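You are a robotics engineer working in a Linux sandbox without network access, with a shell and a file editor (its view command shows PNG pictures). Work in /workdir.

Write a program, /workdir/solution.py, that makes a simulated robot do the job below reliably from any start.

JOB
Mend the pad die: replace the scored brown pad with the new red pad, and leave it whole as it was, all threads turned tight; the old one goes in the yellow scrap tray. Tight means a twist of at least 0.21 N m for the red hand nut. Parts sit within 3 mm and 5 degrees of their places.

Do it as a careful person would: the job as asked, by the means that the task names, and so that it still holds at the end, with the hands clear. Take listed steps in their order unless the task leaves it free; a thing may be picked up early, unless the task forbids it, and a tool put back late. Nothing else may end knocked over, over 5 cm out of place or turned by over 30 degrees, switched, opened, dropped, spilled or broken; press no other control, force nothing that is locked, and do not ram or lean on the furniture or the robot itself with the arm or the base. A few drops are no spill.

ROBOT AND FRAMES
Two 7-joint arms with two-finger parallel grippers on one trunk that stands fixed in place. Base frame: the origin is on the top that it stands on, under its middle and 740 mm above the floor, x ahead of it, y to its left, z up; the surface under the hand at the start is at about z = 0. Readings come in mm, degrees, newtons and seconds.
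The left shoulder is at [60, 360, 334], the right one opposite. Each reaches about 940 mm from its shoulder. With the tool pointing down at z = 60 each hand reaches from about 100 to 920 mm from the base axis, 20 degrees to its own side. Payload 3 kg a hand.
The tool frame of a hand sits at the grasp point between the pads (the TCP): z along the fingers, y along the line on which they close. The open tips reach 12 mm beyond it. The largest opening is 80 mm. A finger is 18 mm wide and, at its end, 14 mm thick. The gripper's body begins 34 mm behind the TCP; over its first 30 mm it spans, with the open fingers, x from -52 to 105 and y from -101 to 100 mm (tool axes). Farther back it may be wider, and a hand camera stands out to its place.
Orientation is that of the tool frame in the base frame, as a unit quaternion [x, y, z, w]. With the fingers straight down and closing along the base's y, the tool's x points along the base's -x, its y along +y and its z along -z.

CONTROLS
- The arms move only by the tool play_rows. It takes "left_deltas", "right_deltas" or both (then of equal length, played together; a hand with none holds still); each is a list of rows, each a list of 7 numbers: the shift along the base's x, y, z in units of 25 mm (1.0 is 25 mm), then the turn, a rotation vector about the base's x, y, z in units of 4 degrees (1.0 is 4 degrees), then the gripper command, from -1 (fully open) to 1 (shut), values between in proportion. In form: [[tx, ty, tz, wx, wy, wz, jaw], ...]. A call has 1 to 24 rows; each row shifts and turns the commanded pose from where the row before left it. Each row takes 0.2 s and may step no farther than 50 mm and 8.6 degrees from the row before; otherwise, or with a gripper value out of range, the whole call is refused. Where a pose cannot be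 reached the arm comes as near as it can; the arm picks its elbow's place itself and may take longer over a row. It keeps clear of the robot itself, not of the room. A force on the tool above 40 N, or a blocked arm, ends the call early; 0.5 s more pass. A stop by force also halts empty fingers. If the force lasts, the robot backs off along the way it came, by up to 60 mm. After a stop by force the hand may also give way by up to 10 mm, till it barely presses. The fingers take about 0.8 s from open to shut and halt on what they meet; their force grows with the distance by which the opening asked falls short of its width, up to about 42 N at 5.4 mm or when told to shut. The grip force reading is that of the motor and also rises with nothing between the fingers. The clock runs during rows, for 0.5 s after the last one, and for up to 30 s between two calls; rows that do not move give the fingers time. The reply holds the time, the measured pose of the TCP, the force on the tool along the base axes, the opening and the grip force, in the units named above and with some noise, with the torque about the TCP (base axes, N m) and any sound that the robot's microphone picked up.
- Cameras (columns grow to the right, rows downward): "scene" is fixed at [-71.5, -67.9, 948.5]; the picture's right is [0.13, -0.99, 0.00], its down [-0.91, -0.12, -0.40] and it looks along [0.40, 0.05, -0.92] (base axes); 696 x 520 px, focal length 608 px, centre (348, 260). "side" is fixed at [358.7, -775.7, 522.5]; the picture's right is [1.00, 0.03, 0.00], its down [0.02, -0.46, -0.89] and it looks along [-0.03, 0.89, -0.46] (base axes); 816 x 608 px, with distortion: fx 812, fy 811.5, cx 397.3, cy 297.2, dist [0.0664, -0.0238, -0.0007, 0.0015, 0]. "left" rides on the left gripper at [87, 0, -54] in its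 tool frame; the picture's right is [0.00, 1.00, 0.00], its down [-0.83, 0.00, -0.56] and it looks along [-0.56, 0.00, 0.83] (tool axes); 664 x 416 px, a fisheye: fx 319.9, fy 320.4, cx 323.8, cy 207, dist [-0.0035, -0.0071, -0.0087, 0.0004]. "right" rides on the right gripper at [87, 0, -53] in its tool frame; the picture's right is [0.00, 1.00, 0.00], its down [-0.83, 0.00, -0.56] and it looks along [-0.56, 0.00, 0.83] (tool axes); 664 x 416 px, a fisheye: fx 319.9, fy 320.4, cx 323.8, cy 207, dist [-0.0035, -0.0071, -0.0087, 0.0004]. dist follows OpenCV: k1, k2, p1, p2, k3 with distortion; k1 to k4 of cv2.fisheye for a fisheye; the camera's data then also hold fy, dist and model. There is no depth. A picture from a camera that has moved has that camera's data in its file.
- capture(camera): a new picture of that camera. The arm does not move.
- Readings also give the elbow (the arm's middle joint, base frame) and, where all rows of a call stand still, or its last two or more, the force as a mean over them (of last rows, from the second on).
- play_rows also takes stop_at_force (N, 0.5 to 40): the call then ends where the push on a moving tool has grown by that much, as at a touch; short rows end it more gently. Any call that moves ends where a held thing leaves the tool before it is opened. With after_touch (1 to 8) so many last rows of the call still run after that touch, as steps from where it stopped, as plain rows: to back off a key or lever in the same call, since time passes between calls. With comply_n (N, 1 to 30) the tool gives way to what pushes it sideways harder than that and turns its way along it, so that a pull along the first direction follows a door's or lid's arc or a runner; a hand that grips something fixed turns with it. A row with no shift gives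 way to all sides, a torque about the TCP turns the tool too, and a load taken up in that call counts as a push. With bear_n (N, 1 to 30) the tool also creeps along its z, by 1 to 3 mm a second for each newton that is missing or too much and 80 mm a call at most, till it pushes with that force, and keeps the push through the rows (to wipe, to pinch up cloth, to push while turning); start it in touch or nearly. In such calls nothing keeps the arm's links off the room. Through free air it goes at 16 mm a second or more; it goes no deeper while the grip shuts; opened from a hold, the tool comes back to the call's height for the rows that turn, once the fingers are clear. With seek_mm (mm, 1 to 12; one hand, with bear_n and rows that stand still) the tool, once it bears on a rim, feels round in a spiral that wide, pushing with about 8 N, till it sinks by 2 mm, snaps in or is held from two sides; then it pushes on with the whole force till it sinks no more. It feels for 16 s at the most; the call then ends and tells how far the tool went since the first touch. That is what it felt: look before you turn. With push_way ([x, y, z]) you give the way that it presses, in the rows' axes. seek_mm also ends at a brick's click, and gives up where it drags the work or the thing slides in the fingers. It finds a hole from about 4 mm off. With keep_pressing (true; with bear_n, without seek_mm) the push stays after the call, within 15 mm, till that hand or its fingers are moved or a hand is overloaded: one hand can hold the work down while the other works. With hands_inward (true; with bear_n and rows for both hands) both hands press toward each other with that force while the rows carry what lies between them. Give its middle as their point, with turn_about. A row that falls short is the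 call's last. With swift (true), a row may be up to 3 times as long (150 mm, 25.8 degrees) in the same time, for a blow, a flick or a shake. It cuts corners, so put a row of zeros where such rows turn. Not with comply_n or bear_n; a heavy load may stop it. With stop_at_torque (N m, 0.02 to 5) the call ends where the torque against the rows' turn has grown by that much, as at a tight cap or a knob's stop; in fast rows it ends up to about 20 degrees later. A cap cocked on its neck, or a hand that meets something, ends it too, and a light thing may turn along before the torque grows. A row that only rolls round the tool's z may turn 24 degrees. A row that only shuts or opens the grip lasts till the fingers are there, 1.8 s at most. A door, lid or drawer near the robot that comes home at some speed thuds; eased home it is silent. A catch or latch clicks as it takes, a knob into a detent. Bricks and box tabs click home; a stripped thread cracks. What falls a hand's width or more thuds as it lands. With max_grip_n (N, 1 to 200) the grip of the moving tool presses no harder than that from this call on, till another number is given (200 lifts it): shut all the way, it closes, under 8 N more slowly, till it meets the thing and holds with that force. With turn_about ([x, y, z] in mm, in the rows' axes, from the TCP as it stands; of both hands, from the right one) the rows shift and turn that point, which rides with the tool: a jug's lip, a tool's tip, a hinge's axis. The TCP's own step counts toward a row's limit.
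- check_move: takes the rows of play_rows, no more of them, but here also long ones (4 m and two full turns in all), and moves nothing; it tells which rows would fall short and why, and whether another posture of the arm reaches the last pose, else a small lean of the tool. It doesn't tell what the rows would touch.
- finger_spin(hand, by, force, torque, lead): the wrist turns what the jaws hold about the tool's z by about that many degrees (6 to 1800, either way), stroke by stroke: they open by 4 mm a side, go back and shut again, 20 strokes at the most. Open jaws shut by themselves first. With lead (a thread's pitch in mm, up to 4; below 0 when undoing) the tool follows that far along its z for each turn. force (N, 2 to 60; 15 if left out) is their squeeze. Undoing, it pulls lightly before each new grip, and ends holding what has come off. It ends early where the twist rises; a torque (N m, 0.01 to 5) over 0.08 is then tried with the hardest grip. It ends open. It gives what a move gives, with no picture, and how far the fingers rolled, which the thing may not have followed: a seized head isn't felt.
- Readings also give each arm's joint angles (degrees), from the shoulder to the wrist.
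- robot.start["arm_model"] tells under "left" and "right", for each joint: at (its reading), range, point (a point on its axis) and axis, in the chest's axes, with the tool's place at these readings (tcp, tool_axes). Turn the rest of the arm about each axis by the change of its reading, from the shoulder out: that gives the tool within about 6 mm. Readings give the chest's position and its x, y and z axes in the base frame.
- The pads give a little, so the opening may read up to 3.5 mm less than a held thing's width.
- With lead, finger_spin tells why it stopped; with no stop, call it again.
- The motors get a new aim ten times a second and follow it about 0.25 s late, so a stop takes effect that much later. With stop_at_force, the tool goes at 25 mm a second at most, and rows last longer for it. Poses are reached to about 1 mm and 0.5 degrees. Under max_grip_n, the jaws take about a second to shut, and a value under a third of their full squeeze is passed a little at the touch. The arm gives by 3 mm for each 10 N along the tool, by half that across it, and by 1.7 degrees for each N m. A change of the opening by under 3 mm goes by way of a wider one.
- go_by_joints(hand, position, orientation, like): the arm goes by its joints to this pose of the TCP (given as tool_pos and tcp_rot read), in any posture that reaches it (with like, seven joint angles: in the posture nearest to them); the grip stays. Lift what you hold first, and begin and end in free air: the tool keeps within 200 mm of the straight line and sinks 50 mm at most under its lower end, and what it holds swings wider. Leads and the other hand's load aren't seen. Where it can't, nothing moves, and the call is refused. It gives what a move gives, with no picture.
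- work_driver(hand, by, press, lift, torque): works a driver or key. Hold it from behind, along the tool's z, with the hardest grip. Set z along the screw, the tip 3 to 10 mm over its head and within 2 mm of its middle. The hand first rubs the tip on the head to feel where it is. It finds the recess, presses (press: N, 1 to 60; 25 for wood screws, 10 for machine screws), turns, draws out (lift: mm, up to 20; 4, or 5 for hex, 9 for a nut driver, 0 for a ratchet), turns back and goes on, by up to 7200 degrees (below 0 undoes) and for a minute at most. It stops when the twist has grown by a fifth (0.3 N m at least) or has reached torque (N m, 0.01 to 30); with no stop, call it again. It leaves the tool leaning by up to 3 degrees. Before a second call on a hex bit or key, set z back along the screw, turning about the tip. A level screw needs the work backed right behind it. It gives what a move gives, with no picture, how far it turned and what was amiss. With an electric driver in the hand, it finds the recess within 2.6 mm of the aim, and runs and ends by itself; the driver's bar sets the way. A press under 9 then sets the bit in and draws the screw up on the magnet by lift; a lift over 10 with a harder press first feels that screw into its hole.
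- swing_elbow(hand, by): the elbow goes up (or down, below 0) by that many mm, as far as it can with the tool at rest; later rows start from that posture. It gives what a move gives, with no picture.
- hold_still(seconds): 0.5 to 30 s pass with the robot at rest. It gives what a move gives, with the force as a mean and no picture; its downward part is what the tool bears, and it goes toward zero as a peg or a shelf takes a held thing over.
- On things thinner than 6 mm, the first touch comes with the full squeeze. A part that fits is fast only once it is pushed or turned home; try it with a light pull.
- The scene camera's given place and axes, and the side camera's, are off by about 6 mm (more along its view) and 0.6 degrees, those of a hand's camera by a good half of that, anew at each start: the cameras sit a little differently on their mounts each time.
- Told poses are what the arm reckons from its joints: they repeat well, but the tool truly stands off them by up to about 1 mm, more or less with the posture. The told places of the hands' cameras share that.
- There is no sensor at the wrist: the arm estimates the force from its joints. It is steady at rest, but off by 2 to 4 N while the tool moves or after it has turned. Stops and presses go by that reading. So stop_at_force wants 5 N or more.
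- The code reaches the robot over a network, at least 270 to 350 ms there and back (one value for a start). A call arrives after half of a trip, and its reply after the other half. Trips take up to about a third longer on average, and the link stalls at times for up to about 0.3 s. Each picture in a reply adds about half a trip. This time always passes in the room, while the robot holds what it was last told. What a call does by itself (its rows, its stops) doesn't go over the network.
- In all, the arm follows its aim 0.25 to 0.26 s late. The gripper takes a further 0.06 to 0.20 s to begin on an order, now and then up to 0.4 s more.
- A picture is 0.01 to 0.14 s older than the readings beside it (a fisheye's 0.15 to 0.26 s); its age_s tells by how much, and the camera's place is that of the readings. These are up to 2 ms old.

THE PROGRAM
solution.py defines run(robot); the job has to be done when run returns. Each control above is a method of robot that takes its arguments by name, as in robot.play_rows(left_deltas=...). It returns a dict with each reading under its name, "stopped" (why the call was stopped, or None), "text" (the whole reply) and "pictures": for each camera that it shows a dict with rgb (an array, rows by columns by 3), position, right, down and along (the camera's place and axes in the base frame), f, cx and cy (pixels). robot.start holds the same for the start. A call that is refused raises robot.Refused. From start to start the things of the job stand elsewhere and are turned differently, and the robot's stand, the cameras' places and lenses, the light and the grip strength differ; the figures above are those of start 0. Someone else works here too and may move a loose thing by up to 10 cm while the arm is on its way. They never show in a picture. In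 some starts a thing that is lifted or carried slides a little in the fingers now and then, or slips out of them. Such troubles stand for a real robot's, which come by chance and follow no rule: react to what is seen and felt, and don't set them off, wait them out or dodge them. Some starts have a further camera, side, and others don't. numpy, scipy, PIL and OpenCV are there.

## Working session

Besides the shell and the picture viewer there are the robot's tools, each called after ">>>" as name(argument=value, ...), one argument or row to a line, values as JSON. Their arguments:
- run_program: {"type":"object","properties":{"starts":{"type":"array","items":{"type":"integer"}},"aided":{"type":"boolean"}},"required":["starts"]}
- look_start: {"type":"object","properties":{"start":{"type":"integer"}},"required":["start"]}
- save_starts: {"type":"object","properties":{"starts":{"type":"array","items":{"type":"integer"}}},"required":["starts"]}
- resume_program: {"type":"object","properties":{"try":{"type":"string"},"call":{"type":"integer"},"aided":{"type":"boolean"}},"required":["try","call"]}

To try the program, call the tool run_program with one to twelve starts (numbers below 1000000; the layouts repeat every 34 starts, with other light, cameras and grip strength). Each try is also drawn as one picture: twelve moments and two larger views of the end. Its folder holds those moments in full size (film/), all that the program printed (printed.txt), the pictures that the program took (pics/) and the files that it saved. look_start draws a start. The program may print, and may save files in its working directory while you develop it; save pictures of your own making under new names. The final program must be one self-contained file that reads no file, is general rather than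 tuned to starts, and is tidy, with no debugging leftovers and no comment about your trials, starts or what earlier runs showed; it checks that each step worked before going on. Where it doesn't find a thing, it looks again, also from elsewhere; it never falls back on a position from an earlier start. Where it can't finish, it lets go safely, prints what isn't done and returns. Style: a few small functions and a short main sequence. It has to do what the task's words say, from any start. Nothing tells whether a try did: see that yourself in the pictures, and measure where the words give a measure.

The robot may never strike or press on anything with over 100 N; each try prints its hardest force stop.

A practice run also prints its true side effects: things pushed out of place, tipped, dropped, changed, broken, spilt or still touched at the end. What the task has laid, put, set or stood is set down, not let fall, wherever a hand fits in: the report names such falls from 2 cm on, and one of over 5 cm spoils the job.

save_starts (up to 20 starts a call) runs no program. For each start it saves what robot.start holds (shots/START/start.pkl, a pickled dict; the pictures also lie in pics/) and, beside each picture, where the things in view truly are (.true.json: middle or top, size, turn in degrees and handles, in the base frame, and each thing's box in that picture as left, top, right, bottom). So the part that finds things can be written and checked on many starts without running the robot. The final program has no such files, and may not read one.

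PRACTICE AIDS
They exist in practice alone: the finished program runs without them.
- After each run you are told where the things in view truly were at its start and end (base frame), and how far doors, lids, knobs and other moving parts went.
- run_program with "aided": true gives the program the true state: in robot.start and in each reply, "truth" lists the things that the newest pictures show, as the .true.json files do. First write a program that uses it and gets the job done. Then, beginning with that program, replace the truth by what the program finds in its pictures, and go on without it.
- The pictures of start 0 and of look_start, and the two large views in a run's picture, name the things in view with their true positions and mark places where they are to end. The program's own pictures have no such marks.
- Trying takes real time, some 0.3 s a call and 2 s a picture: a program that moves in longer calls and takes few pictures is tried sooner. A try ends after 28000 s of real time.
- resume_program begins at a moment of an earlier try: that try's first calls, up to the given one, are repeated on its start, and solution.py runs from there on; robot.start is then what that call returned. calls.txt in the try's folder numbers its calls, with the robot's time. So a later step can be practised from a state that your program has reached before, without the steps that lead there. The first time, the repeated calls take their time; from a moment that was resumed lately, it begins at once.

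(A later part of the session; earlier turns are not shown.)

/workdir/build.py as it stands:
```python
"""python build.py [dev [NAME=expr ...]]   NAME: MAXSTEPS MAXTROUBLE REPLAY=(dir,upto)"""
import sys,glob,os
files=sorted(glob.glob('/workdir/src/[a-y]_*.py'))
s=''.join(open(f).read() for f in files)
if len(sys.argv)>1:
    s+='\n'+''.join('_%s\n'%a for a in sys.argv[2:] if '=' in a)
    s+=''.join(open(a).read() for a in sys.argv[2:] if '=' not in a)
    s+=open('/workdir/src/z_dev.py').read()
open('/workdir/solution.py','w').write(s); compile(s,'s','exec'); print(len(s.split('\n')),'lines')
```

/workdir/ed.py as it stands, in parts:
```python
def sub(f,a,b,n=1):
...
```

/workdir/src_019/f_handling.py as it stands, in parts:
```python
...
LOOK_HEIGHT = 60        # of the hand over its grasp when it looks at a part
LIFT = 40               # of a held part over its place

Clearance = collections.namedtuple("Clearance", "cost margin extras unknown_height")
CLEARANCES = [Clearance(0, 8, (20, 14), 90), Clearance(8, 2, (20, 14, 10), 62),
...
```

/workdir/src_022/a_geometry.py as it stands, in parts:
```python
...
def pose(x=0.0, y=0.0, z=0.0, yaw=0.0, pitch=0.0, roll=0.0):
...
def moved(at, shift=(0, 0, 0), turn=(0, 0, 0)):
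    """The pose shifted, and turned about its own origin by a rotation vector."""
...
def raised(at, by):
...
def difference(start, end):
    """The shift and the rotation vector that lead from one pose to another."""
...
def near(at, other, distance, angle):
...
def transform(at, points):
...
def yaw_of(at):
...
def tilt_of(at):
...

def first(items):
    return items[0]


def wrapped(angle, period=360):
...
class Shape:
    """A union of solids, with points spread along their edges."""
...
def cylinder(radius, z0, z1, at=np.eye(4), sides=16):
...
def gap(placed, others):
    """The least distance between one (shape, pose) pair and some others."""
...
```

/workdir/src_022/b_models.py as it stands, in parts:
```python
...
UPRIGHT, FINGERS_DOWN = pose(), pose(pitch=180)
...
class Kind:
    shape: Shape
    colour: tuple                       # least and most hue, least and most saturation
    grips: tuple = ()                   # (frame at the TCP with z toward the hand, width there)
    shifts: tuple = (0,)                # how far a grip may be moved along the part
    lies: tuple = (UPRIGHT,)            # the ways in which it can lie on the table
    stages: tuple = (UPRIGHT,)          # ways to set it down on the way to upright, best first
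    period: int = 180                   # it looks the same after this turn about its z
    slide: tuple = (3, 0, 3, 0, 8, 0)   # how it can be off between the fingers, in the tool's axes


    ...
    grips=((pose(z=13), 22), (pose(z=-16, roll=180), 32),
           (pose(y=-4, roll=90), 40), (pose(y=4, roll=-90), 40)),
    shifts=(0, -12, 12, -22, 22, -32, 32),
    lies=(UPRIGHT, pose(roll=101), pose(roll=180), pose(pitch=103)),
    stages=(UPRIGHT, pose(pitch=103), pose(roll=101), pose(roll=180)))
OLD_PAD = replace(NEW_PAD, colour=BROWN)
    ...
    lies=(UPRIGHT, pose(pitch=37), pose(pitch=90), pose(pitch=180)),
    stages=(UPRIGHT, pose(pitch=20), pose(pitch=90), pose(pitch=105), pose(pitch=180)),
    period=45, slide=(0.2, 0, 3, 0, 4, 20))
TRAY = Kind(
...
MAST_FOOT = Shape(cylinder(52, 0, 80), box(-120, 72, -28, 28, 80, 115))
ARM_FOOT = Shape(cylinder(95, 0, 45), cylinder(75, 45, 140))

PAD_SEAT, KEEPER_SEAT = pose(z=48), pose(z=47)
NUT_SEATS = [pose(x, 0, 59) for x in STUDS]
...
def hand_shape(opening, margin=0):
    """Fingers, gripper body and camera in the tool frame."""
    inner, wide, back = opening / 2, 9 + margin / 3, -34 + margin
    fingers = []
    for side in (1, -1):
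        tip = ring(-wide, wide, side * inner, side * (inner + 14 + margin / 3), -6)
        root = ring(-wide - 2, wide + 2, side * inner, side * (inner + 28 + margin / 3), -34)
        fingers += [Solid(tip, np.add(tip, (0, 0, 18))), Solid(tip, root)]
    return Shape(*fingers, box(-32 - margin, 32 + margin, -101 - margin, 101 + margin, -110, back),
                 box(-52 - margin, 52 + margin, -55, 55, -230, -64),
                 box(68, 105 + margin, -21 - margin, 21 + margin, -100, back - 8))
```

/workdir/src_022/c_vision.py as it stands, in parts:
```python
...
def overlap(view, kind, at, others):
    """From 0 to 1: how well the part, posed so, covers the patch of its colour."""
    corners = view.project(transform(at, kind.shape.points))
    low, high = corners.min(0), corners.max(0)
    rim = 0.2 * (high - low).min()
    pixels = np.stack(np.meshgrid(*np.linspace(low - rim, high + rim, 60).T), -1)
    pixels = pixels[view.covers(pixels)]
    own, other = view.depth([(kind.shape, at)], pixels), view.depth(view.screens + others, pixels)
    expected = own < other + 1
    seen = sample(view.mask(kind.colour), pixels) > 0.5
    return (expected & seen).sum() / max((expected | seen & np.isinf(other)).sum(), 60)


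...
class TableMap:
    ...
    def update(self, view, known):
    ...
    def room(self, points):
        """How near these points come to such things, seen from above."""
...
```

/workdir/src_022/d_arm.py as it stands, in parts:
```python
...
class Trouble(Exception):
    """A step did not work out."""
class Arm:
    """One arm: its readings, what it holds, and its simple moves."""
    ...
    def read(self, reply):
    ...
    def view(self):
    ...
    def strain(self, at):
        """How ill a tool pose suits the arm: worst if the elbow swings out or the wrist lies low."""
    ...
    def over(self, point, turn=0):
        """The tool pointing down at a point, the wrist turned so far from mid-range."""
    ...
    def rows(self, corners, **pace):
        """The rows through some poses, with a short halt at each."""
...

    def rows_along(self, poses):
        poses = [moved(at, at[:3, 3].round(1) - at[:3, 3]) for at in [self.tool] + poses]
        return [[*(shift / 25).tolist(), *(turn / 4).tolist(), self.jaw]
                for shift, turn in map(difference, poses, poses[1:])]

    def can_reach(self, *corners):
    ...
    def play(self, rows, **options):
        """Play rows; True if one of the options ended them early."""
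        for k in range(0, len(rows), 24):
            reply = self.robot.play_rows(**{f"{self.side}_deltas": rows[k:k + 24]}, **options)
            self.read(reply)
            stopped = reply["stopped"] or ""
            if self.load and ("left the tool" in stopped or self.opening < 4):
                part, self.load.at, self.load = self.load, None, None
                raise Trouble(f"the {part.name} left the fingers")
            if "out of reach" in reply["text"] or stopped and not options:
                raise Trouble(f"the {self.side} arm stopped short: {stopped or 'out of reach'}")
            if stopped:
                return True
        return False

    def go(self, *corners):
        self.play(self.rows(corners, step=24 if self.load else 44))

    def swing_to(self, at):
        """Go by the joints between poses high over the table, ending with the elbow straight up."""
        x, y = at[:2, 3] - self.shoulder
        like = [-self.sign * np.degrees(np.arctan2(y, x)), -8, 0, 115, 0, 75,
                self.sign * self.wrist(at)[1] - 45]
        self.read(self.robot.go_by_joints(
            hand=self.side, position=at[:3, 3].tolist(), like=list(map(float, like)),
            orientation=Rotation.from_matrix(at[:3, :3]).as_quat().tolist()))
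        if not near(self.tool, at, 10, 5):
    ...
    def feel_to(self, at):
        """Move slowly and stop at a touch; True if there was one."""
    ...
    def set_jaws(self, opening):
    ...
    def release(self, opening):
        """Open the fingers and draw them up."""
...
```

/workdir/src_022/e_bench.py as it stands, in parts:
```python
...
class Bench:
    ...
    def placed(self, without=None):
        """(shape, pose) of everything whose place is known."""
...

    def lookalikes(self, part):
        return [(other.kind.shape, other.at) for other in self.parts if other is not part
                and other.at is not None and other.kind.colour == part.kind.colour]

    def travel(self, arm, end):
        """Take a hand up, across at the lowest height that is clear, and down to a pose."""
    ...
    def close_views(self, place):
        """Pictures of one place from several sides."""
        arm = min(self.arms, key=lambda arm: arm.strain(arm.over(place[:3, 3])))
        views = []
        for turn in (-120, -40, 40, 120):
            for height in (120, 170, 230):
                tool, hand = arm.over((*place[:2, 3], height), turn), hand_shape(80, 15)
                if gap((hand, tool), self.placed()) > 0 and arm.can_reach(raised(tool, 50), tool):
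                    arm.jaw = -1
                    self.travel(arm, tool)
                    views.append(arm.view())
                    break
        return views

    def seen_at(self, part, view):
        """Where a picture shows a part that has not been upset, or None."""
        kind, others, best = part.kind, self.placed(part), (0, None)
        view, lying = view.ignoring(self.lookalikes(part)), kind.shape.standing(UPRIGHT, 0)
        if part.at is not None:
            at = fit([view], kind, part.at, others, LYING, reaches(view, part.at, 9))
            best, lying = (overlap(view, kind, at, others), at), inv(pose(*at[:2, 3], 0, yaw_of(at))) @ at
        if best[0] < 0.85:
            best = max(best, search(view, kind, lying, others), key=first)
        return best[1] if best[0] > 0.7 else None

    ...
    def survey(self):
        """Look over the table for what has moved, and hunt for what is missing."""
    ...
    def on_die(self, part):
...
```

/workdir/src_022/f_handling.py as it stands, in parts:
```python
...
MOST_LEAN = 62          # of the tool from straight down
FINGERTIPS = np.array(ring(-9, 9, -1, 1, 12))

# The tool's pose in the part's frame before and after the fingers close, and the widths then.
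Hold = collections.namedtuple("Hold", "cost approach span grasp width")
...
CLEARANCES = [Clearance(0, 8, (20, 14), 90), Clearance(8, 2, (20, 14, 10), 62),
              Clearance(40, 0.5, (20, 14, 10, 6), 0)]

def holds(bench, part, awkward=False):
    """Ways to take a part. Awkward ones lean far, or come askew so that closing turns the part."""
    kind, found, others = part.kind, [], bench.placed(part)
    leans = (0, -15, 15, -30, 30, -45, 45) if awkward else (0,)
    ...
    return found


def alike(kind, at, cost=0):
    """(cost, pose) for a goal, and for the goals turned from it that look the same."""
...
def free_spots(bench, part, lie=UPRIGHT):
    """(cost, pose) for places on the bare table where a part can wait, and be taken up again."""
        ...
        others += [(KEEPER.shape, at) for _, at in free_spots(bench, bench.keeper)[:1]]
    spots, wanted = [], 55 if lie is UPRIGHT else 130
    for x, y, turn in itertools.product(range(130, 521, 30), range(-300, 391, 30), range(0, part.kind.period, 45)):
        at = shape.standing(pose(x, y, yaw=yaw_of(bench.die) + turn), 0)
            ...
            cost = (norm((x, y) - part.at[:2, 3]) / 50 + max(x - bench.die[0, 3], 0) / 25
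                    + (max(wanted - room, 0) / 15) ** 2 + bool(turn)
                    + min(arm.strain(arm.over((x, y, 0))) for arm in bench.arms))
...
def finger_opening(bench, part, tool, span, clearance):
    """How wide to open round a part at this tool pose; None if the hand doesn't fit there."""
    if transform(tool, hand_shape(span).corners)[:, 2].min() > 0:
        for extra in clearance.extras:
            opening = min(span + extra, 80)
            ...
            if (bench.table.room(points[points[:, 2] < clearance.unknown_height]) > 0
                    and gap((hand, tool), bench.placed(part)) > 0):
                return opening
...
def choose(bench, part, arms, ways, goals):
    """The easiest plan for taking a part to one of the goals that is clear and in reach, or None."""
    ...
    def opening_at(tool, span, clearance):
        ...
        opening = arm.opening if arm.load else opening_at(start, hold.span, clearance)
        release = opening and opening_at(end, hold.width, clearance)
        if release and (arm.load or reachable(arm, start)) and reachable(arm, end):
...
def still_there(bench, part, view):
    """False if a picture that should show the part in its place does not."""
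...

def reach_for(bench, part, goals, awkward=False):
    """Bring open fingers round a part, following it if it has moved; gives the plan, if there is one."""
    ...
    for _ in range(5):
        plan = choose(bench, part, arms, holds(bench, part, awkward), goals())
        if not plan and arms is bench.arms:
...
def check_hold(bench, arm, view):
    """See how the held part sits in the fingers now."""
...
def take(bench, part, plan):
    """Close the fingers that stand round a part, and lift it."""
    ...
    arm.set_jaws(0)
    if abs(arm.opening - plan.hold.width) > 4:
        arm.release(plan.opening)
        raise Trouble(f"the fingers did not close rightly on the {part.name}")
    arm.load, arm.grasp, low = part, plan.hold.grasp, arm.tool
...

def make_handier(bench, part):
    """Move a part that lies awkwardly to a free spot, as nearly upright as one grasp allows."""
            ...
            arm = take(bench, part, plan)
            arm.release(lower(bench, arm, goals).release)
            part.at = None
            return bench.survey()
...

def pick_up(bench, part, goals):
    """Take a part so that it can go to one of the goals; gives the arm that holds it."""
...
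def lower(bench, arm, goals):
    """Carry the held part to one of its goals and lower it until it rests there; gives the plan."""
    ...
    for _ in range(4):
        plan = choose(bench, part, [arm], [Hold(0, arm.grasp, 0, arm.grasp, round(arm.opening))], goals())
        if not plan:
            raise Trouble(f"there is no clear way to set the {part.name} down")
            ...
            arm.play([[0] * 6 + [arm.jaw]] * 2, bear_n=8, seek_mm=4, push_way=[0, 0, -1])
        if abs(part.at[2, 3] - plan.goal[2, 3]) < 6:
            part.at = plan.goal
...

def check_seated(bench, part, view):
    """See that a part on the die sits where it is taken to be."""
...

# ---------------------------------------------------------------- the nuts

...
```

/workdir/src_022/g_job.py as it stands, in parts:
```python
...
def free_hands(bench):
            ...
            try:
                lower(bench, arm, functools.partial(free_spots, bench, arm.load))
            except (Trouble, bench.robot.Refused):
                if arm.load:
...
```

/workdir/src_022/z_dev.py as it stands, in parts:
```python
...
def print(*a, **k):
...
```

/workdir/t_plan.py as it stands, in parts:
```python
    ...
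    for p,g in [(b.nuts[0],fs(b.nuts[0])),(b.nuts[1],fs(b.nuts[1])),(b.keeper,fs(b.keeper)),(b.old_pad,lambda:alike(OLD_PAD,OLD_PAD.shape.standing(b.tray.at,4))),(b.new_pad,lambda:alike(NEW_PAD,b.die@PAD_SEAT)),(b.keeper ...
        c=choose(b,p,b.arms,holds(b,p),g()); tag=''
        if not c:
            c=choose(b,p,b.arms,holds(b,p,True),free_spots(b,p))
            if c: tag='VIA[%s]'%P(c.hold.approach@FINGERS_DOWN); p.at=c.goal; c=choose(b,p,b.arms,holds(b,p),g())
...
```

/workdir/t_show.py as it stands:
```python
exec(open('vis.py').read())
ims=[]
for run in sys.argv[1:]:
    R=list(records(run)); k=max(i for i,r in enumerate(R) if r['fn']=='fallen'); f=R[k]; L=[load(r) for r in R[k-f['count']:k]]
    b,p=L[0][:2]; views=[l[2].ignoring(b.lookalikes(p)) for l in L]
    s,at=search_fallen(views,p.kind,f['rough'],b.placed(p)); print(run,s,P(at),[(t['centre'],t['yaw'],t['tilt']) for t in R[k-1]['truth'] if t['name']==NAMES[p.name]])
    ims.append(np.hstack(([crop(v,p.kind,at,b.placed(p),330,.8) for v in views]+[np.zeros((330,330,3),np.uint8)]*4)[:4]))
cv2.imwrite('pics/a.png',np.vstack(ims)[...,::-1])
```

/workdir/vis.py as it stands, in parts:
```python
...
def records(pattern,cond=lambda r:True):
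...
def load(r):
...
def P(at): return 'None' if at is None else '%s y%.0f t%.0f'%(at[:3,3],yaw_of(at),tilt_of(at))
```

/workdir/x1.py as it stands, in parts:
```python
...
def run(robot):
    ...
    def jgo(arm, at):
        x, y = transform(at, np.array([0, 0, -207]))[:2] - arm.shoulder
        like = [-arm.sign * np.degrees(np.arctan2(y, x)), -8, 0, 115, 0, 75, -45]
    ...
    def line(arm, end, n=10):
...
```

View /workdir/pics/a.png

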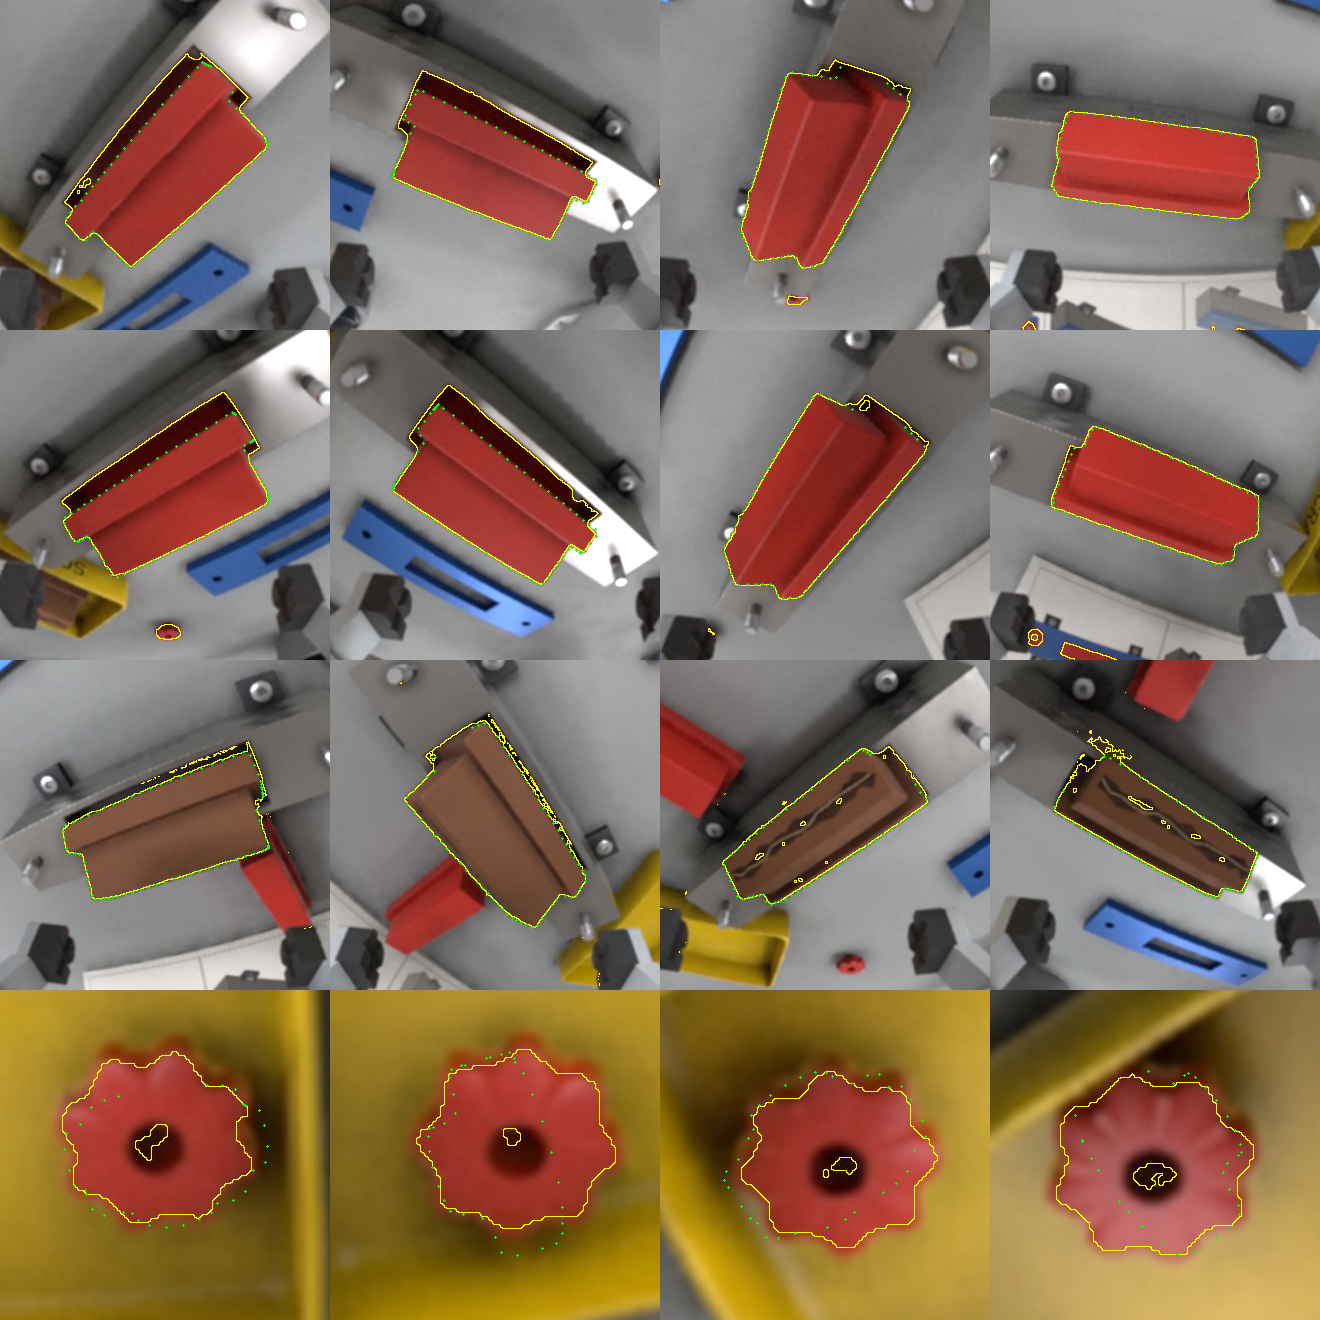

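```bash
cd /workdir && python - <<'E'
from ed import sub
import re
# ---- models
sub('b','''    stages: tuple = (UPRIGHT,)          # ways to set it down on the way to upright, best first
''','')
sub('b','''(pose(y=-4, roll=90), 40), (pose(y=4, roll=-90), 40))''','''(pose(y=-7, roll=90), 40), (pose(y=7, roll=-90), 40))''')
sub('b','''pose(pitch=103)),
    stages=(UPRIGHT, pose(pitch=103), pose(roll=101), pose(roll=180)))''','''pose(pitch=103)))''')
sub('b','''    stages=(UPRIGHT, pose(pitch=20), pose(pitch=90), pose(pitch=105), pose(pitch=180)),
''','')
sub('b','''cylinder(75, 45, 140))
''','''cylinder(75, 45, 140))
ARM_ROOM = Shape(cylinder(110, 40, 400))    # what the robot keeps the other hand out of
''')
sub('b','-55, 55, -230, -64','-55, 55, -290, -64')
# ---- geometry
sub('a','''def first(items):''','''def lie_of(at):
    """The pose without its place on the table and its turn about the vertical."""
    return inv(pose(*at[:2, 3], 0, yaw_of(at))) @ at


def first(items):''')
sub('e','''best, lying = (overlap(view, kind, at, others), at), inv(pose(*at[:2, 3], 0, yaw_of(at))) @ at''','''best, lying = (overlap(view, kind, at, others), at), lie_of(at)''')
# ---- vision
sub('c','''    return (expected & seen).sum() / max((expected | seen & np.isinf(other)).sum(), 60)''',
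'''    union = np.maximum(expected, seen * np.where(np.isinf(other), 1, 0.4))
    return (expected & seen).sum() / max(union.sum(), 60)''')
sub('c','''    """From 0 to 1: how well the part, posed so, covers the patch of its colour."""''','''    """From 0 to 1: how well the part, posed so, covers the patch of its colour.

    Stray colour counts less on other things, which may mirror the part.
    """''')
# ---- arm
sub('d','''            if "out of reach" in reply["text"] or stopped and not options:
                raise Trouble(f"the {self.side} arm stopped short: {stopped or 'out of reach'}")
''','''            if "out of reach" in reply["text"] if options else stopped:
                raise Trouble(f"the {self.side} arm stopped short: {stopped or 'out of reach'}")
''')
sub('d','''        self.play(self.rows(corners, step=24 if self.load else 44))

    def swing_to(self, at):
        """Go by the joints between poses high over the table, ending with the elbow straight up."""
        x, y = at[:2, 3] - self.shoulder
        like = [-self.sign * np.degrees(np.arctan2(y, x)), -8, 0, 115, 0, 75,
                self.sign * self.wrist(at)[1] - 45]
        self.read(self.robot.go_by_joints(
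            hand=self.side, position=at[:3, 3].tolist(), like=list(map(float, like)),
''','''        for route in corners, corners[-1:]:
            self.play(self.rows(route, step=24 if self.load else 44))
            if near(self.tool, corners[-1], 5, 3):
                return
        raise Trouble(f"the {self.side} arm stopped short")

    def posture(self, at):
        """Rough joint angles for a tool pose, with the elbow straight up."""
        x, y = transform(at, WRIST)[:2] - self.shoulder
        bearing = np.degrees(np.arctan2(y, x))
        wrist = Rotation.from_matrix((inv(pose(yaw=bearing, pitch=107)) @ at)[:3, :3])
        swivel, bend, spin = wrist.as_euler("ZYZ", degrees=True) * (-self.sign, 1, -self.sign)
        return np.array([-self.sign * bearing, -8, 0, 115, swivel, bend, wrapped(spin + 45) - 45])

    def swing_to(self, at):
        """Go by the joints between poses high over the table."""
        self.read(self.robot.go_by_joints(
            hand=self.side, position=at[:3, 3].tolist(), like=self.posture(at).tolist(),
''')
sub('d','''transform(at, np.array([0, 0, -207]))''','''transform(at, WRIST)''')
sub('d','''LIFT = 40               # of a held part over its place
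''','''LIFT = 40               # of a held part over its place
WRIST = np.array([0, 0, -207])
''')
sub('d','''    def rows_along(self, poses):''','''    def straight_rows(self, end):
        shift, turn = difference(self.tool, end)
        return self.rows_along([moved(self.tool, shift * k, turn * k) for k in np.linspace(0, 1, 21)[1:]])

    def rows_along(self, poses):''')
# ---- bench
sub('e','''        views = []
        for turn in (-120, -40, 40, 120):
            for height in (120, 170, 230):
                tool, hand = arm.over((*place[:2, 3], height), turn), hand_shape(80, 15)
                if gap((hand, tool), self.placed()) > 0 and arm.can_reach(raised(tool, 50), tool):
''','''        views, inward = [], (self.die - place)[:2, 3]
        for turn in (-120, -40, 40, 120):
            for aside, height in itertools.product((0, 50, 100), (120, 170, 230)):
                tool = arm.over((*place[:2, 3] + aside * inward / norm(inward), height), turn)
                if gap((hand_shape(80, 15), tool), self.obstacles()) > 0 and arm.can_reach(raised(tool, 50), tool):
''')
sub('e','''    def lookalikes(self, part):''','''    def obstacles(self, without=None):
        """(shape, pose) of all that a hand has to keep clear of."""
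        return self.placed(without) + [(ARM_ROOM, pose(*arm.shoulder)) for arm in self.arms]

    def lookalikes(self, part):''')
# ---- handling
s=open('src/f_handling.py').read()
a=s.index('# The tool\'s pose in the part'); b=s.index('Plan = ')
s=s[:a]+'''LEANS = (0, -15, 15, -30, 30, -45, 45)

# The tool's pose in the part's frame and the width between the fingers: first as they come round
# the part, then once they have squared it.
Hold = collections.namedtuple("Hold", "cost approach span grasp width")
'''+s[b:]
a=s.index('def holds('); b=s.index('def alike(')
s=s[:a]+'''def holds(part, leans=(0,), most_slant=46):
    """Ways to take a part as it lies, with the fingers closing along a level line."""
    kind, found = part.kind, []
    for (grip, width), turn, shift, lean in itertools.product(
            kind.grips, range(0, 360, kind.period), kind.shifts, leans):
        tool = part.at @ pose(yaw=turn) @ grip @ pose(shift, pitch=lean) @ FINGERS_DOWN
        slant = np.degrees(np.arcsin(np.clip(tool[2, 1], -1, 1)))
        if abs(slant) < most_slant and tilt_of(tool @ FINGERS_DOWN) < MOST_LEAN:
            tool = raised(tool, max(1.5 - transform(tool, FINGERTIPS)[:, 2].min(), 0))
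            approach = inv(part.at) @ moved(tool, turn=-slant * pose(yaw=yaw_of(tool))[:3, 0])
            _, across, deep = transform(inv(approach), kind.shape.points).T
            found.append(Hold((shift / 10) ** 2 + (lean / 8) ** 2 + abs(slant),
                              approach, max(width, int(2 * abs(across[deep < 12]).max())),
                              inv(part.at) @ tool if abs(slant) < 15 else approach, width))
    return found


'''+s[b:]
a=s.index('def make_handier('); b=s.index('def pick_up(')
s=s[:a]+s[b:]
a=s.index('# ---------------------------------------------------------------- the nuts')
s=s[:a]+'''# ---------------------------------------------------------------- parts that lie awkwardly

MEETING_PLACE = pose(470, -60, 420)     # where one hand passes a part to the other
STAND_OFF = pose(z=-120)


def second_grasps(kind, grasp, width):
    """Grasps from the part's top that leave room for a hand that has it already."""
    (grip, top_width), giver = kind.grips[0], [(hand_shape(width + 20), grasp)]
    grasps = [pose(yaw=turn) @ grip @ place @ FINGERS_DOWN
              for place in (UPRIGHT, pose(kind.shifts[-1], pitch=45)) for turn in range(0, 360, kind.period)]
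    return (at for at in grasps if gap((hand_shape(top_width + 20), at), giver) > 4)


def meeting_pose(giver, taker, grasp):
    """The part's pose in the air at which each hand comes from its own side, its wrist at ease."""
    toward_giver, toward_taker = -giver.grasp[:3, 2], -grasp[:3, 2]
    at = np.eye(4)
    at[:3, :3] = Rotation.align_vectors(
        [(0, giver.sign, 1), (0, taker.sign, 1), (0, 0, 0.01)],
        [toward_giver, toward_taker, grasp[:3, 0]])[0].as_matrix()
    return min((MEETING_PLACE @ pose(pitch=spin) @ at for spin in (0, -30, 30)), key=lambda at: max(
        abs(giver.posture(at @ giver.grasp)[6] + 45), abs(taker.posture(at @ grasp)[6] + 45), 130))


def hand_over(bench, giver):
    """Pass the held part to the other hand, which takes it by its top; gives that arm."""
    part, taker = giver.load, bench.arms[giver is bench.arms[0]]
    grasp = next(second_grasps(part.kind, giver.grasp, round(giver.opening)), None)
    if grasp is None:
        raise Trouble(f"the {part.name} cannot be passed on")
    at, width = meeting_pose(giver, taker, grasp), part.kind.grips[0][1]
    bench.travel(giver, giver.gate)
    taker.set_jaws(width + 20)
    try:
        giver.swing_to(at @ giver.grasp)
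        taker.swing_to(at @ grasp @ STAND_OFF)
        check_hold(bench, giver, giver.view())
        if taker.play(taker.straight_rows(part.at @ grasp), stop_at_force=8):
            raise Trouble(f"the other hand did not get round the {part.name}")
        taker.set_jaws(0)
        if abs(taker.opening - width) > 4:
            taker.set_jaws(width + 20)
            raise Trouble(f"the other hand did not close rightly on the {part.name}")
        giver.load, taker.load, taker.grasp = None, part, grasp
        giver.set_jaws(giver.opening + 20)
    finally:
        for arm in sorted(bench.arms, key=lambda arm: arm.load is part):
            if not arm.load and not near(arm.tool, arm.rest, 10, 5):
                arm.play(arm.straight_rows(arm.tool @ STAND_OFF))
            arm.swing_to(arm.gate if arm.load else arm.rest)
    check_hold(bench, taker, taker.view())
    return taker


def presses(part):
    """(cost, tool pose) for ways to set shut fingers on top of a part."""
    for shift, yaw, lean in itertools.product(part.kind.shifts, range(0, 360, 20), (0, -15, -30, 45)):
        above = transform(part.at, np.array([shift, 0, 0])) + (0, 0, 100)
        depth = part.kind.shape.depth(part.at, above, np.array([0, 0, -1]))
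        if np.isfinite(depth):
            tip = pose(*above - (0, 0, depth), yaw, lean) @ FINGERS_DOWN
            yield (shift / 5) ** 2 + (lean / 10) ** 2, tip @ pose(9 * np.sign(lean), 0, -12)


def slides(bench, part):
    """(cost, shift) for the free ways along which a part can slide to where a hand fits round it."""
    shape, others, ways = part.kind.shape, bench.placed(part), holds(part)
    for bearing in range(0, 360, 20):
        for distance in range(15, 136, 15):
            shift = pose(yaw=bearing)[:3, 0] * distance
            at = moved(part.at, shift)
            if gap((shape, raised(at, 3)), others) < 1 or not bench.table.room(transform(at, shape.points)):
                break
            fitting = sum(bool(finger_opening(bench, part, at @ hold.approach, hold.span, CLEARANCES[1]))
                          for hold in ways)
            if fitting:
                yield distance / 10 - 30 * fitting / len(ways), shift


def drag_clear(bench, part):
    """Press lightly on a part that no hand gets round, and slide it out."""
    starts = [(cost + arm.strain(tool), arm, tool) for cost, tool in presses(part)
              if finger_opening(bench, part, tool, 0, CLEARANCES[1]) for arm in bench.arms]
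    starts = (start for start in sorted(starts, key=first) if start[1].can_reach(raised(start[2], LIFT), start[2]))
    options = itertools.product(itertools.islice(starts, 12), slides(bench, part))
    for (_, arm, tool), (_, shift) in sorted(options, key=lambda option: option[0][0] + option[1][0]):
        route = [moved(tool, shift * k) for k in (0, 0.5, 1)]
        if all(finger_opening(bench, part, at, 0, CLEARANCES[1]) for at in route) and arm.can_reach(*route):
            arm.jaw, before = 0.9, part.at
            bench.travel(arm, raised(tool, LIFT))
            if still_there(bench, part, arm.view()):
                arm.feel_to(raised(tool, -3))
                if abs(arm.tool[2, 3] - tool[2, 3]) < 5:
                    arm.play(arm.straight_rows(moved(arm.tool, shift)), bear_n=5, push_way=[0, 0, -1])
                arm.go(raised(arm.tool, LIFT))
            return
    raise Trouble(f"no hand has a clear way with the {part.name}")


def make_handier(bench, part):
    """Bring a part that lies awkwardly a step nearer to standing upright on a free spot."""

    def any_hold(part):
        return holds(part, LEANS)

    def passable_hold(part):
        return [hold for hold in holds(part, LEANS, most_slant=23)
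                if next(second_grasps(part.kind, hold.grasp, hold.width), None) is not None]

    def upright():
        return free_spots(bench, part)

    def as_it_lies():
        return free_spots(bench, part, lie_of(part.at))

    if plan := reach_for(bench, part, upright, any_hold):
        set_down(bench, take(bench, part, plan), upright)
    elif tilt_of(part.at) > 30 and (plan := reach_for(bench, part, lambda: [(0, raised(part.at, LIFT))], passable_hold)):
        set_down(bench, hand_over(bench, take(bench, part, plan)), upright)
    elif plan := reach_for(bench, part, as_it_lies, any_hold):
        set_down(bench, take(bench, part, plan), as_it_lies)
    else:
        drag_clear(bench, part)
    part.at = None
    bench.survey()


'''+s[a:]
open('src/f_handling.py','w').write(s)
sub('f','''            arm.jaw, before = 0.9, part.at
''','''            arm.jaw = 0.9
''')
sub('f','''    spots, wanted = [], 55 if lie is UPRIGHT else 130
''','''    spots = []
''')
sub('f','max(wanted - room, 0)','max(55 - room, 0)')
sub('f','''    if transform(tool, hand_shape(span).corners)[:, 2].min() > 0:
''','''    shut, others = hand_shape(span), bench.obstacles(part)
    if transform(tool, shut.corners)[:, 2].min() > 0 and gap((shut, tool), others) > 0:
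''')
sub('f','gap((hand, tool), bench.placed(part)) > 0','gap((hand, tool), others) > 0')
sub('f','def reach_for(bench, part, goals, awkward=False):','def reach_for(bench, part, goals, ways=holds):')
sub('f','holds(bench, part, awkward)','ways(part)')
sub('f','opening_at(end, hold.width, clearance)','opening_at(end, hold.span, clearance)')
sub('f','''    if abs(arm.opening - plan.hold.width) > 4:
        arm.release(plan.opening)
''','''    if not plan.hold.width - 4 < arm.opening < plan.hold.span + 4:
        arm.release(plan.opening)
        part.at = part.at if bench.on_die(part) else None
''')
sub('f','''        plan = choose(bench, part, [arm], [Hold(0, arm.grasp, 0, arm.grasp, round(arm.opening))], goals())
''','''        hold = Hold(0, arm.grasp, round(arm.opening), arm.grasp, round(arm.opening))
        plan = choose(bench, part, [arm], [hold], [(cost + 50 * short, raised(at, short))
                                                   for cost, at in goals() for short in (0, 5)])
''')
sub('f','abs(part.at[2, 3] - plan.goal[2, 3]) < 6','abs(part.at[2, 3] - plan.goal[2, 3]) < 8')
sub('f','''def check_seated(''','''def set_down(bench, arm, goals):
    arm.release(lower(bench, arm, goals).release)


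def check_seated(''')
sub('f','''    arm.release(lower(bench, arm, goals).release)
    check =''','''    set_down(bench, arm, goals)
    check =''')
sub('g','''                lower(bench, arm, functools.partial(free_spots, bench, arm.load))
''','''                lower(bench, arm, lambda: free_spots(bench, arm.load) + free_spots(bench, arm.load, lie_of(arm.load.at)))
''')
E
python build.py; sed -i 's/holds(b,p,True)/holds(p,LEANS)/; s/holds(b,p)/holds(p)/g' t_plan.py; time python t_plan.py '022*'; python t_show.py 021_start69 021_start77 021_start79 021_start78
```

```text
1432 lines
103 l0(25,-210) l2(55,-150) r5(-124,149) r5 FAIL red pad 11s
106 l0(-45,-210) r0(-105,149) l0(-135,-30) r1 FAIL red pad 13s
111 l0(-14,-200) r0(-194,129) l0(-224,-110) r1 l0s12 l0 l0 r0 12s
112 l0(54,-180) r2(24,359) r5(-125,149) r4 l0s12 r5 l0 r2 13s
113 l0(-14,-190) r0(-134,79) l0(-134,-130) r1 r1 l0 l0 r0 8s
114 l0(-15,-199) r0(-105,160) l0(-135,-79) r0 l0 l0 l0 r0 8s
116 l0(4,-259) r0(-115,160) l0(-145,-79) r0 l0 l0 l0 r0 9s
118 l0(-14,-240) r0(-224,29) r0(-134,29) r4 l2 r0 l0 r0 9s
120 r0(-144,29) r0(-144,-30) l4(5,-240) r1 r8s32 l4 r0 r0 13s
128 l0(-74,-209) r0(-104,150) l0(-134,-29) r1 l0 l0 l0 r0 12s
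133 r0(-145,59) r1(4,179) l4(-175,-210) r1 l4 l4 r0 r1 13s
134 l0(-15,-190) r0(-195,79) r0(-75,169) r1 l0 r0 l0 r0 11s
021_start69 0.9491039942983022 [244.9 -59.6  50.9] y-90 t63 [([244.0, -60.0, 51.0], -90.0, 63)]
021_start77 0.9423409640689895 [342.4 -10.3  51.7] y-90 t58 [([342.0, -10.0, 52.0], -90.0, 58)]
021_start79 0.97114797213067 [364.8  39.6  52.5] y90 t46 [([365.0, 40.0, 53.0], -90.0, 46)]
021_start78 0.830234198736722 [274.2 214.8   9.8] y72 t37 [([275.0, 217.0, 11.0], 25.0, 0), ([280.0, -271.0, 7.0], 0.0, 0)]
real	2m16.068s
user	2m15.379s
sys	0m0.144s
```

```bash
cd /workdir && grep -e 'choose red' -e 'choose keeper' -e 'choose .* nut' runs/022_start103/log.txt | cut -c1-150 | head -12; cat > t_b.py <<'E'
exec(open('vis.py').read())
Arm.can_reach=lambda s,*c: s.wrist(c[-1])[0]>280 and abs(s.wrist(c[-1])[1])<150 and s.wrist(c[-1])[0]<800
def bench_at(run,stage='install'):
    R=list(records(run,lambda r:r['fn']=='seen' and r['tool'] is None and r['parts']['red pad'] is not None))
    b,p,v,t=load(R[0]); b.table.update(v,b.placed())
    if stage=='install':
        r=next(r for r in R if r['parts']['brown pad'] is not None and r['parts']['brown pad'][2,3]<30)
        for p in b.parts: p.at=r['parts'][p.name]
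    return b
if __name__=='__main__':
    b=bench_at('022_start103'); p=b.new_pad; print(P(p.at)); print([P(q.at) for q in b.parts])
    for h in holds(p,LEANS):
        o=[finger_opening(b,p,p.at@h.approach,h.span,c) for c in CLEARANCES]
        if o[2]: print(P(h.approach@FINGERS_DOWN),h.approach[2,0].round(1),h.span,o,[(a.can_reach(p.at@h.approach),round(a.strain(p.at@h.approach))) for a in b.arms])
    print([(round(c),P(a)) for c,a in free_spots(b,p)])
E
python t_b.py | cut -c1-1500 | tail -30
```

```text
      choose right nut left approach [0.  0.  7.5] y-0.0 t0.0 o49 goal [ 280. -270.    7.] y-135.1 t0.0 (0.1s)
      choose right nut left approach [-0.   0.   8.4] y18.0 t0.3 o28 goal [ 280. -270.    7.] y-135.1 t0.0 (0.0s)
      choose left nut right approach [0.  0.  7.5] y180.0 t0.0 o49 goal [280. 240.   7.] y-45.1 t0.0 (0.0s)
      choose left nut right approach [0.  0.  7.6] y-164.7 t0.2 o28 goal [280. 240.   7.] y-90.1 t0.0 (0.0s)
      choose keeper plate right approach [0. 0. 9.] y180.0 t0.0 o68 goal [130.  90.   5.] y-90.1 t0.0 (0.0s)
      choose keeper plate right approach [0.4 0.  8. ] y180.0 t1.2 o47 goal [130.  90.   5.] y-90.1 t0.0 (0.0s)
      choose red pad left approach [32.  0. 13.] y150.0 t0.0 o58 goal [ 130. -120.   20.] y89.9 t0.0 (3.3s)
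      choose red pad left approach [37.4 -0.  12.7] y180.0 t2.6 o21 goal [ 130. -120.   20.] y-0.1 t0.0 (0.0s)
      choose red pad left approach [ 0.  0. 13.] y-0.0 t0.0 o42 goal [255. -60.  48.] y-90.1 t0.0 (0.0s)
      choose red pad left approach [-0.3  0.  12.4] y-0.0 t0.3 o21 goal [255. -60.  48.] y-90.1 t0.0 (0.0s)
      choose keeper plate right approach [0. 0. 9.] y180.0 t0.0 o68 goal [255. -60.  47.] y-90.1 t0.0 (0.0s)
      choose keeper plate right approach [-0.9 -0.   9.1] y180.0 t0.3 o47 goal [255. -60.  47.] y-90.1 t0.0 (0.0s)
[  83.6 -103.6   20. ] y27 t0
['[130.4  90.6   5. ] y-89 t0', '[268.4 118.7  24. ] y-8 t0', '[ 279.8 -270.3    7. ] y-134 t0', '[279.7 241.1   7. ] y-89 t0', '[  83.6 -103.6   20. ] y27 t0', '[268.5 118.4  15. ] y172 t0']
[(1, '[ 130. -120.   20.] y-90 t0'), (1, '[ 130. -120.   20.] y90 t0'), (4, '[130. -90.  20.] y-90 t0'), (4, '[130. -90.  20.] y90 t0'), (5, '[ 130. -120.   20.] y-0 t0'), (5, '[ 130. -120.   20.] y180 t0'), (5, '[130. -90.  20.] y-0 t0'), (5, '[130. -90.  20.] y180 t0'), (5, '[160. -90.  20.] y-90 t0'), (5, '[160. -90.  20.] y90 t0'), (6, '[ 130. -120.   20.] y135 t0'), (7, '[130. -90.  20.] y135 t0'), (8, '[160. -60.  20.] y-0 t0'), (8, '[160. -60.  20.] y180 t0'), (8, '[ 160. -150.   20.] y-45 t0'), (8, '[ 160. -150.   20.] y135 t0'), (10, '[ 160. -120.   20.] y45 t0'), (10, '[ 160. -120.   20.] y-135 t0'), (11, '[160. -90.  20.] y-0 t0'), (11, '[160. -90.  20.] y180 t0'), (11, '[ 310. -210.   20.] y-0 t0'), (11, '[ 310. -210.   20.] y180 t0'), (13, '[ 340. -240.   20.] y-90 t0'), (13, '[ 340. -240.   20.] y90 t0'), (13, '[ 340. -210.   20.] y-90 t0'), (13, '[ 340. -210.   20.] y90 t0'), (13, '[ 340. -210.   20.] y-0 t0'), (13, '[ 340. -210.   20.] y180 t0'), (13, '[ 340. -240.   20.] y-45 t0'), (13, '[ 340. -240.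   20.] y135 t0'), (14, '[ 340. -270.   20.] y-90 t0'), (14, '[ 340. -270.   20.] y90 t0'), (15, '[ 340. -210.   20.] y-45 t0'), (15, '[ 340. -210.   20.] y135 t0'), (16, '[ 340. -300.   20.] y-90 t0'), (16, '[ 340. -300.   20.] y90 t0'), (16, '[ 340. -300.   20.] y45 t0'), (16, '[ 340. -300.   20.] y-135 t0'), (17, '[ 310. -240.   20.] y-45 t0'), (17, '[ 310. -240.   20.] y135 t0'), (17, '[ 340. -150.   20.] y45 t0'), (17, '[ 340. -150.   20.] y-135 t0'), (18, '[
```

```bash
cd /workdir && python - <<'E'
s=open('src/f_handling.py').read()
a=s.index('def drag_clear('); b=s.index('def make_handier(')
s=s[:a]+'''def choose_drag(bench, part):
    """The easiest (arm, tool pose, shift) for dragging a part that is clear and in reach."""
    starts = sorted(((cost + arm.strain(tool), arm, tool) for cost, tool in presses(part)
                     if finger_opening(bench, part, tool, 0, CLEARANCES[1]) for arm in bench.arms), key=first)
    starts = ((cost, arm, tool) for cost, arm, tool in starts[:100] if arm.can_reach(raised(tool, LIFT), tool))
    options = [(cost + more, arm, tool, shift) for (cost, arm, tool), (more, shift)
               in itertools.product(itertools.islice(starts, 12), slides(bench, part))]
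    for _, arm, tool, shift in sorted(options, key=first):
        route = [moved(tool, shift * k) for k in (0, 0.5, 1)]
        if all(finger_opening(bench, part, at, 0, CLEARANCES[1]) for at in route) and arm.can_reach(*route):
            return arm, tool, shift
    raise Trouble(f"no hand has a clear way with the {part.name}")


def drag_clear(bench, part):
    """Press lightly on a part that no hand gets round, and slide it out."""
    arm, tool, shift = choose_drag(bench, part)
    arm.jaw = 0.9
    bench.travel(arm, raised(tool, LIFT))
    if still_there(bench, part, arm.view()):
        arm.feel_to(raised(tool, -3))
        if near(arm.tool, tool, 5, 3):
            arm.play(arm.straight_rows(moved(arm.tool, shift)), bear_n=5, push_way=[0, 0, -1])
        arm.go(raised(arm.tool, LIFT))


'''+s[b:]
open('src/f_handling.py','w').write(s)
E
cat > t_c.py <<'E'
"""kinematic planning test: python t_c.py seed n part"""
exec(open('t_b.py').read().split("if __name__")[0])
def solve(b,p,goals):
    out=''
    for _ in range(5):
        c=choose(b,p,b.arms,holds(p),goals)
        if c: return out+'ok'+c.arm.side[0]+'%d'%c.arm.strain(p.at@c.hold.approach)
        c=choose(b,p,b.arms,holds(p,LEANS),free_spots(b,p))
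        if c: out+='lean%d '%c.arm.strain(p.at@c.hold.approach); p.at=c.goal; continue
        if tilt_of(p.at)>30:
            W=[h for h in holds(p,LEANS,23) if next(second_grasps(p.kind,h.grasp,h.width),None) is not None]
            c=choose(b,p,b.arms,W,[(0,raised(p.at,LIFT))])
            if c:
                g=next(second_grasps(p.kind,c.hold.grasp,c.hold.width)); t=b.arms[c.arm is b.arms[0]]; c.arm.grasp=c.hold.grasp
                at=meeting_pose(c.arm,t,g); out+='pass%d %s%s '%(c.hold.cost,c.arm.posture(at@c.hold.grasp)[4:].round(),t.posture(at@g)[4:].round())
                t.load=p; t.opening=w=p.kind.grips[0][1]; p.at=t.gate@inv(g)
                c=choose(b,p,[t],[Hold(0,g,w,g,w)],free_spots(b,p)); t.load=None
                if not c: return out+'NOPUT'
                p.at=c.goal; continue
        c=choose(b,p,b.arms,holds(p,LEANS),free_spots(b,p,lie_of(p.at)))
        if c: out+='same '; p.at=c.goal; continue
        try: a,t,s=choose_drag(b,p)
        except Trouble: return out+'FAIL'
        out+='drag%s t%d '%(s[:2].round(),tilt_of(t@FINGERS_DOWN)); p.at=moved(p.at,s)
    return out+'LOOP'
if __name__=='__main__':
  rng=np.random.default_rng(int(sys.argv[1]))
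  for d in sorted(glob.glob('runs/'+sys.argv[3])):
    b=bench_at(d[5:]); p=b.new_pad; at0=p.at
    for k in range(int(sys.argv[2])):
        while k:
            p.at=moved(at0,pose(yaw=rng.uniform(0,360))[:3,0]*rng.uniform(50,100))
            if gap((p.kind.shape,p.at),b.placed(p))>8 and b.table.room(transform(p.at,p.kind.shape.points))>5: break
        if k==1 and '111' in d: p.at=pose(193,-334,20,-101)
        t=time.time(); print(d[-3:],P(p.at),solve(b,p,alike(p.kind,b.die@PAD_SEAT)),'%.0fs'%(time.time()-t),flush=True)
E
export OMP_NUM_THREADS=1 OPENBLAS_NUM_THREADS=1; (timeout 560 python t_c.py 0 8 '022_start1[0-1][0-4]' > o1.txt &  timeout 560 python t_c.py 0 8 '022_start1[0-1][5-9]' > o2.txt; wait); cat o1.txt o2.txt
```

```text
103 [  83.6 -103.6   20. ] y27 t0 drag[ 34. -29.] t0 okl0 19s
103 [  42.2 -151.8   20. ] y27 t0 okl0 0s
103 [132.8 -90.7  20. ] y27 t0 okl0 0s
103 [ 120.6 -191.8   20. ] y27 t0 okl0 0s
103 [  15.8 -157.3   20. ] y27 t0 drag[-60.   0.] t0 okl0 19s
103 [  -9.5 -129.8   20. ] y27 t0 okl0 0s
103 [ 103.8 -149.5   20. ] y27 t0 okl0 0s
103 [ 115.9 -144.    20. ] y27 t0 okl0 0s
111 [ 234.3 -253.5   20. ] y80 t0 okl0 0s
111 [ 193. -334.   20.] y-101 t0 drag[ 60. 104.] t30 okl0 12s
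111 [ 289.7 -243.6   20. ] y80 t0 okl0 0s
111 [ 195.  -325.8   20. ] y80 t0 drag[ 60. 104.] t30 okl0 13s
111 [ 201.8 -329.4   20. ] y80 t0 drag[53. 91.] t30 okl0 13s
111 [ 208.2 -317.8   20. ] y80 t0 drag[53. 91.] t15 okl0 13s
111 [ 291.2 -188.9   20. ] y80 t0 okl0 0s
111 [ 296.5 -280.9   20. ] y80 t0 okl1 0s
112 [ 189.1 -202.4   20. ] y5 t0 okl0 0s
112 [ 129.6 -231.1   20. ] y5 t0 lean4 okr2 5s
112 [ 133.6 -239.7   20. ] y5 t0 lean4 okr2 4s
112 [ 115.7 -142.8   20. ] y5 t0 okl0 0s
112 [ 203.4 -262.6   20. ] y5 t0 okl0 0s
112 [ 103.6 -174.8   20. ] y5 t0 lean5 okl0 4s
112 [ 139.6 -168.5   20. ] y5 t0 okl0 0s
112 [ 152.5 -160.9   20. ] y5 t0 okl0 0s
113 [452.1  82.5  20. ] y10 t0 okr1 0s
113 [455.7   7.7  20. ] y10 t0 okr0 0s
113 [444.3 159.   20. ] y10 t0 okr1 0s
113 [442.3  32.6  20. ] y10 t0 okr1 0s
113 [455.9   6.9  20. ] y10 t0 okr0 0s
113 [439.4 166.6  20. ] y10 t0 okr1 0s
113 [462.6  17.9  20. ] y10 t0 okr0 0s
113 [440.5 174.9  20. ] y10 t0 okr2 0s
114 [443.1 -75.2  20. ] y58 t0 okl0 0s
114 [ 430.2 -132.1   20. ] y58 t0 okl0 0s
114 [469.3  -3.5  20. ] y58 t0 lean0 okl0 3s
114 [ 415.1 -128.    20. ] y58 t0 okl0 0s
114 [473.7 -12.9  20. ] y58 t0 lean0 okr0 3s
114 [ 412.7 -133.6   20. ] y58 t0 okl0 0s
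114 [ 425.3 -146.    20. ] y58 t0 okl0 0s
114 [472.5  10.3  20. ] y58 t0 lean0 okr0 3s
106 [ 163.5 -262.4   20. ] y138 t0 drag[-21. 118.] t30 okl1 15s
106 [ 212.7 -249.5   20. ] y138 t0 lean10 okl1 4s
106 [ 183.7 -308.3   20. ] y138 t0 drag[105.   0.] t30 okl2 15s
106 [ 195.8 -302.8   20. ] y138 t0 drag[90.  0.] t15 okl1 15s
106 [ 213.8 -320.8   20. ] y138 t0 lean62 okl3 5s
106 [ 141.7 -194.7   20. ] y138 t0 drag[-10.  59.] t0 okl1 18s
106 [ 218.9 -252.5   20. ] y138 t0 lean6 okl1 4s
106 [ 225.7 -289.7   20. ] y138 t0 lean11 okl1 4s
116 [ 288.3 -198.5   20. ] y41 t0 okl0 0s
116 [ 228.8 -227.2   20. ] y41 t0 okl0 0s
116 [ 232.8 -235.8   20. ] y41 t0 okl0 0s
116 [ 222.  -268.4   20. ] y41 t0 okl0 0s
116 [ 217.1 -198.4   20. ] y41 t0 okl0 0s
116 [ 215.7 -266.9   20. ] y41 t0 okl0 0s
116 [ 200.5 -214.8   20. ] y41 t0 okl0 0s
116 [ 227.2 -190.8   20. ] y41 t0 okl0 0s
118 [ 224.8 -100.4   20. ] y143 t0 okl0 0s
118 [ 255.6 -191.5   20. ] y143 t0 okl0 0s
118 [134.4 -66.4  20. ] y143 t0 okl2 0s
118 [308.6 -78.6  20. ] y143 t0 okl0 0s
118 [ 186.1 -134.2   20. ] y143 t0 okl1 0s
118 [ 215.  -150.2   20. ] y143 t0 okl1 0s
118 [ 228.6 -175.9   20. ] y143 t0 okl1 0s
118 [ 253.7 -145.2   20. ] y143 t0 okl0 0s
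```

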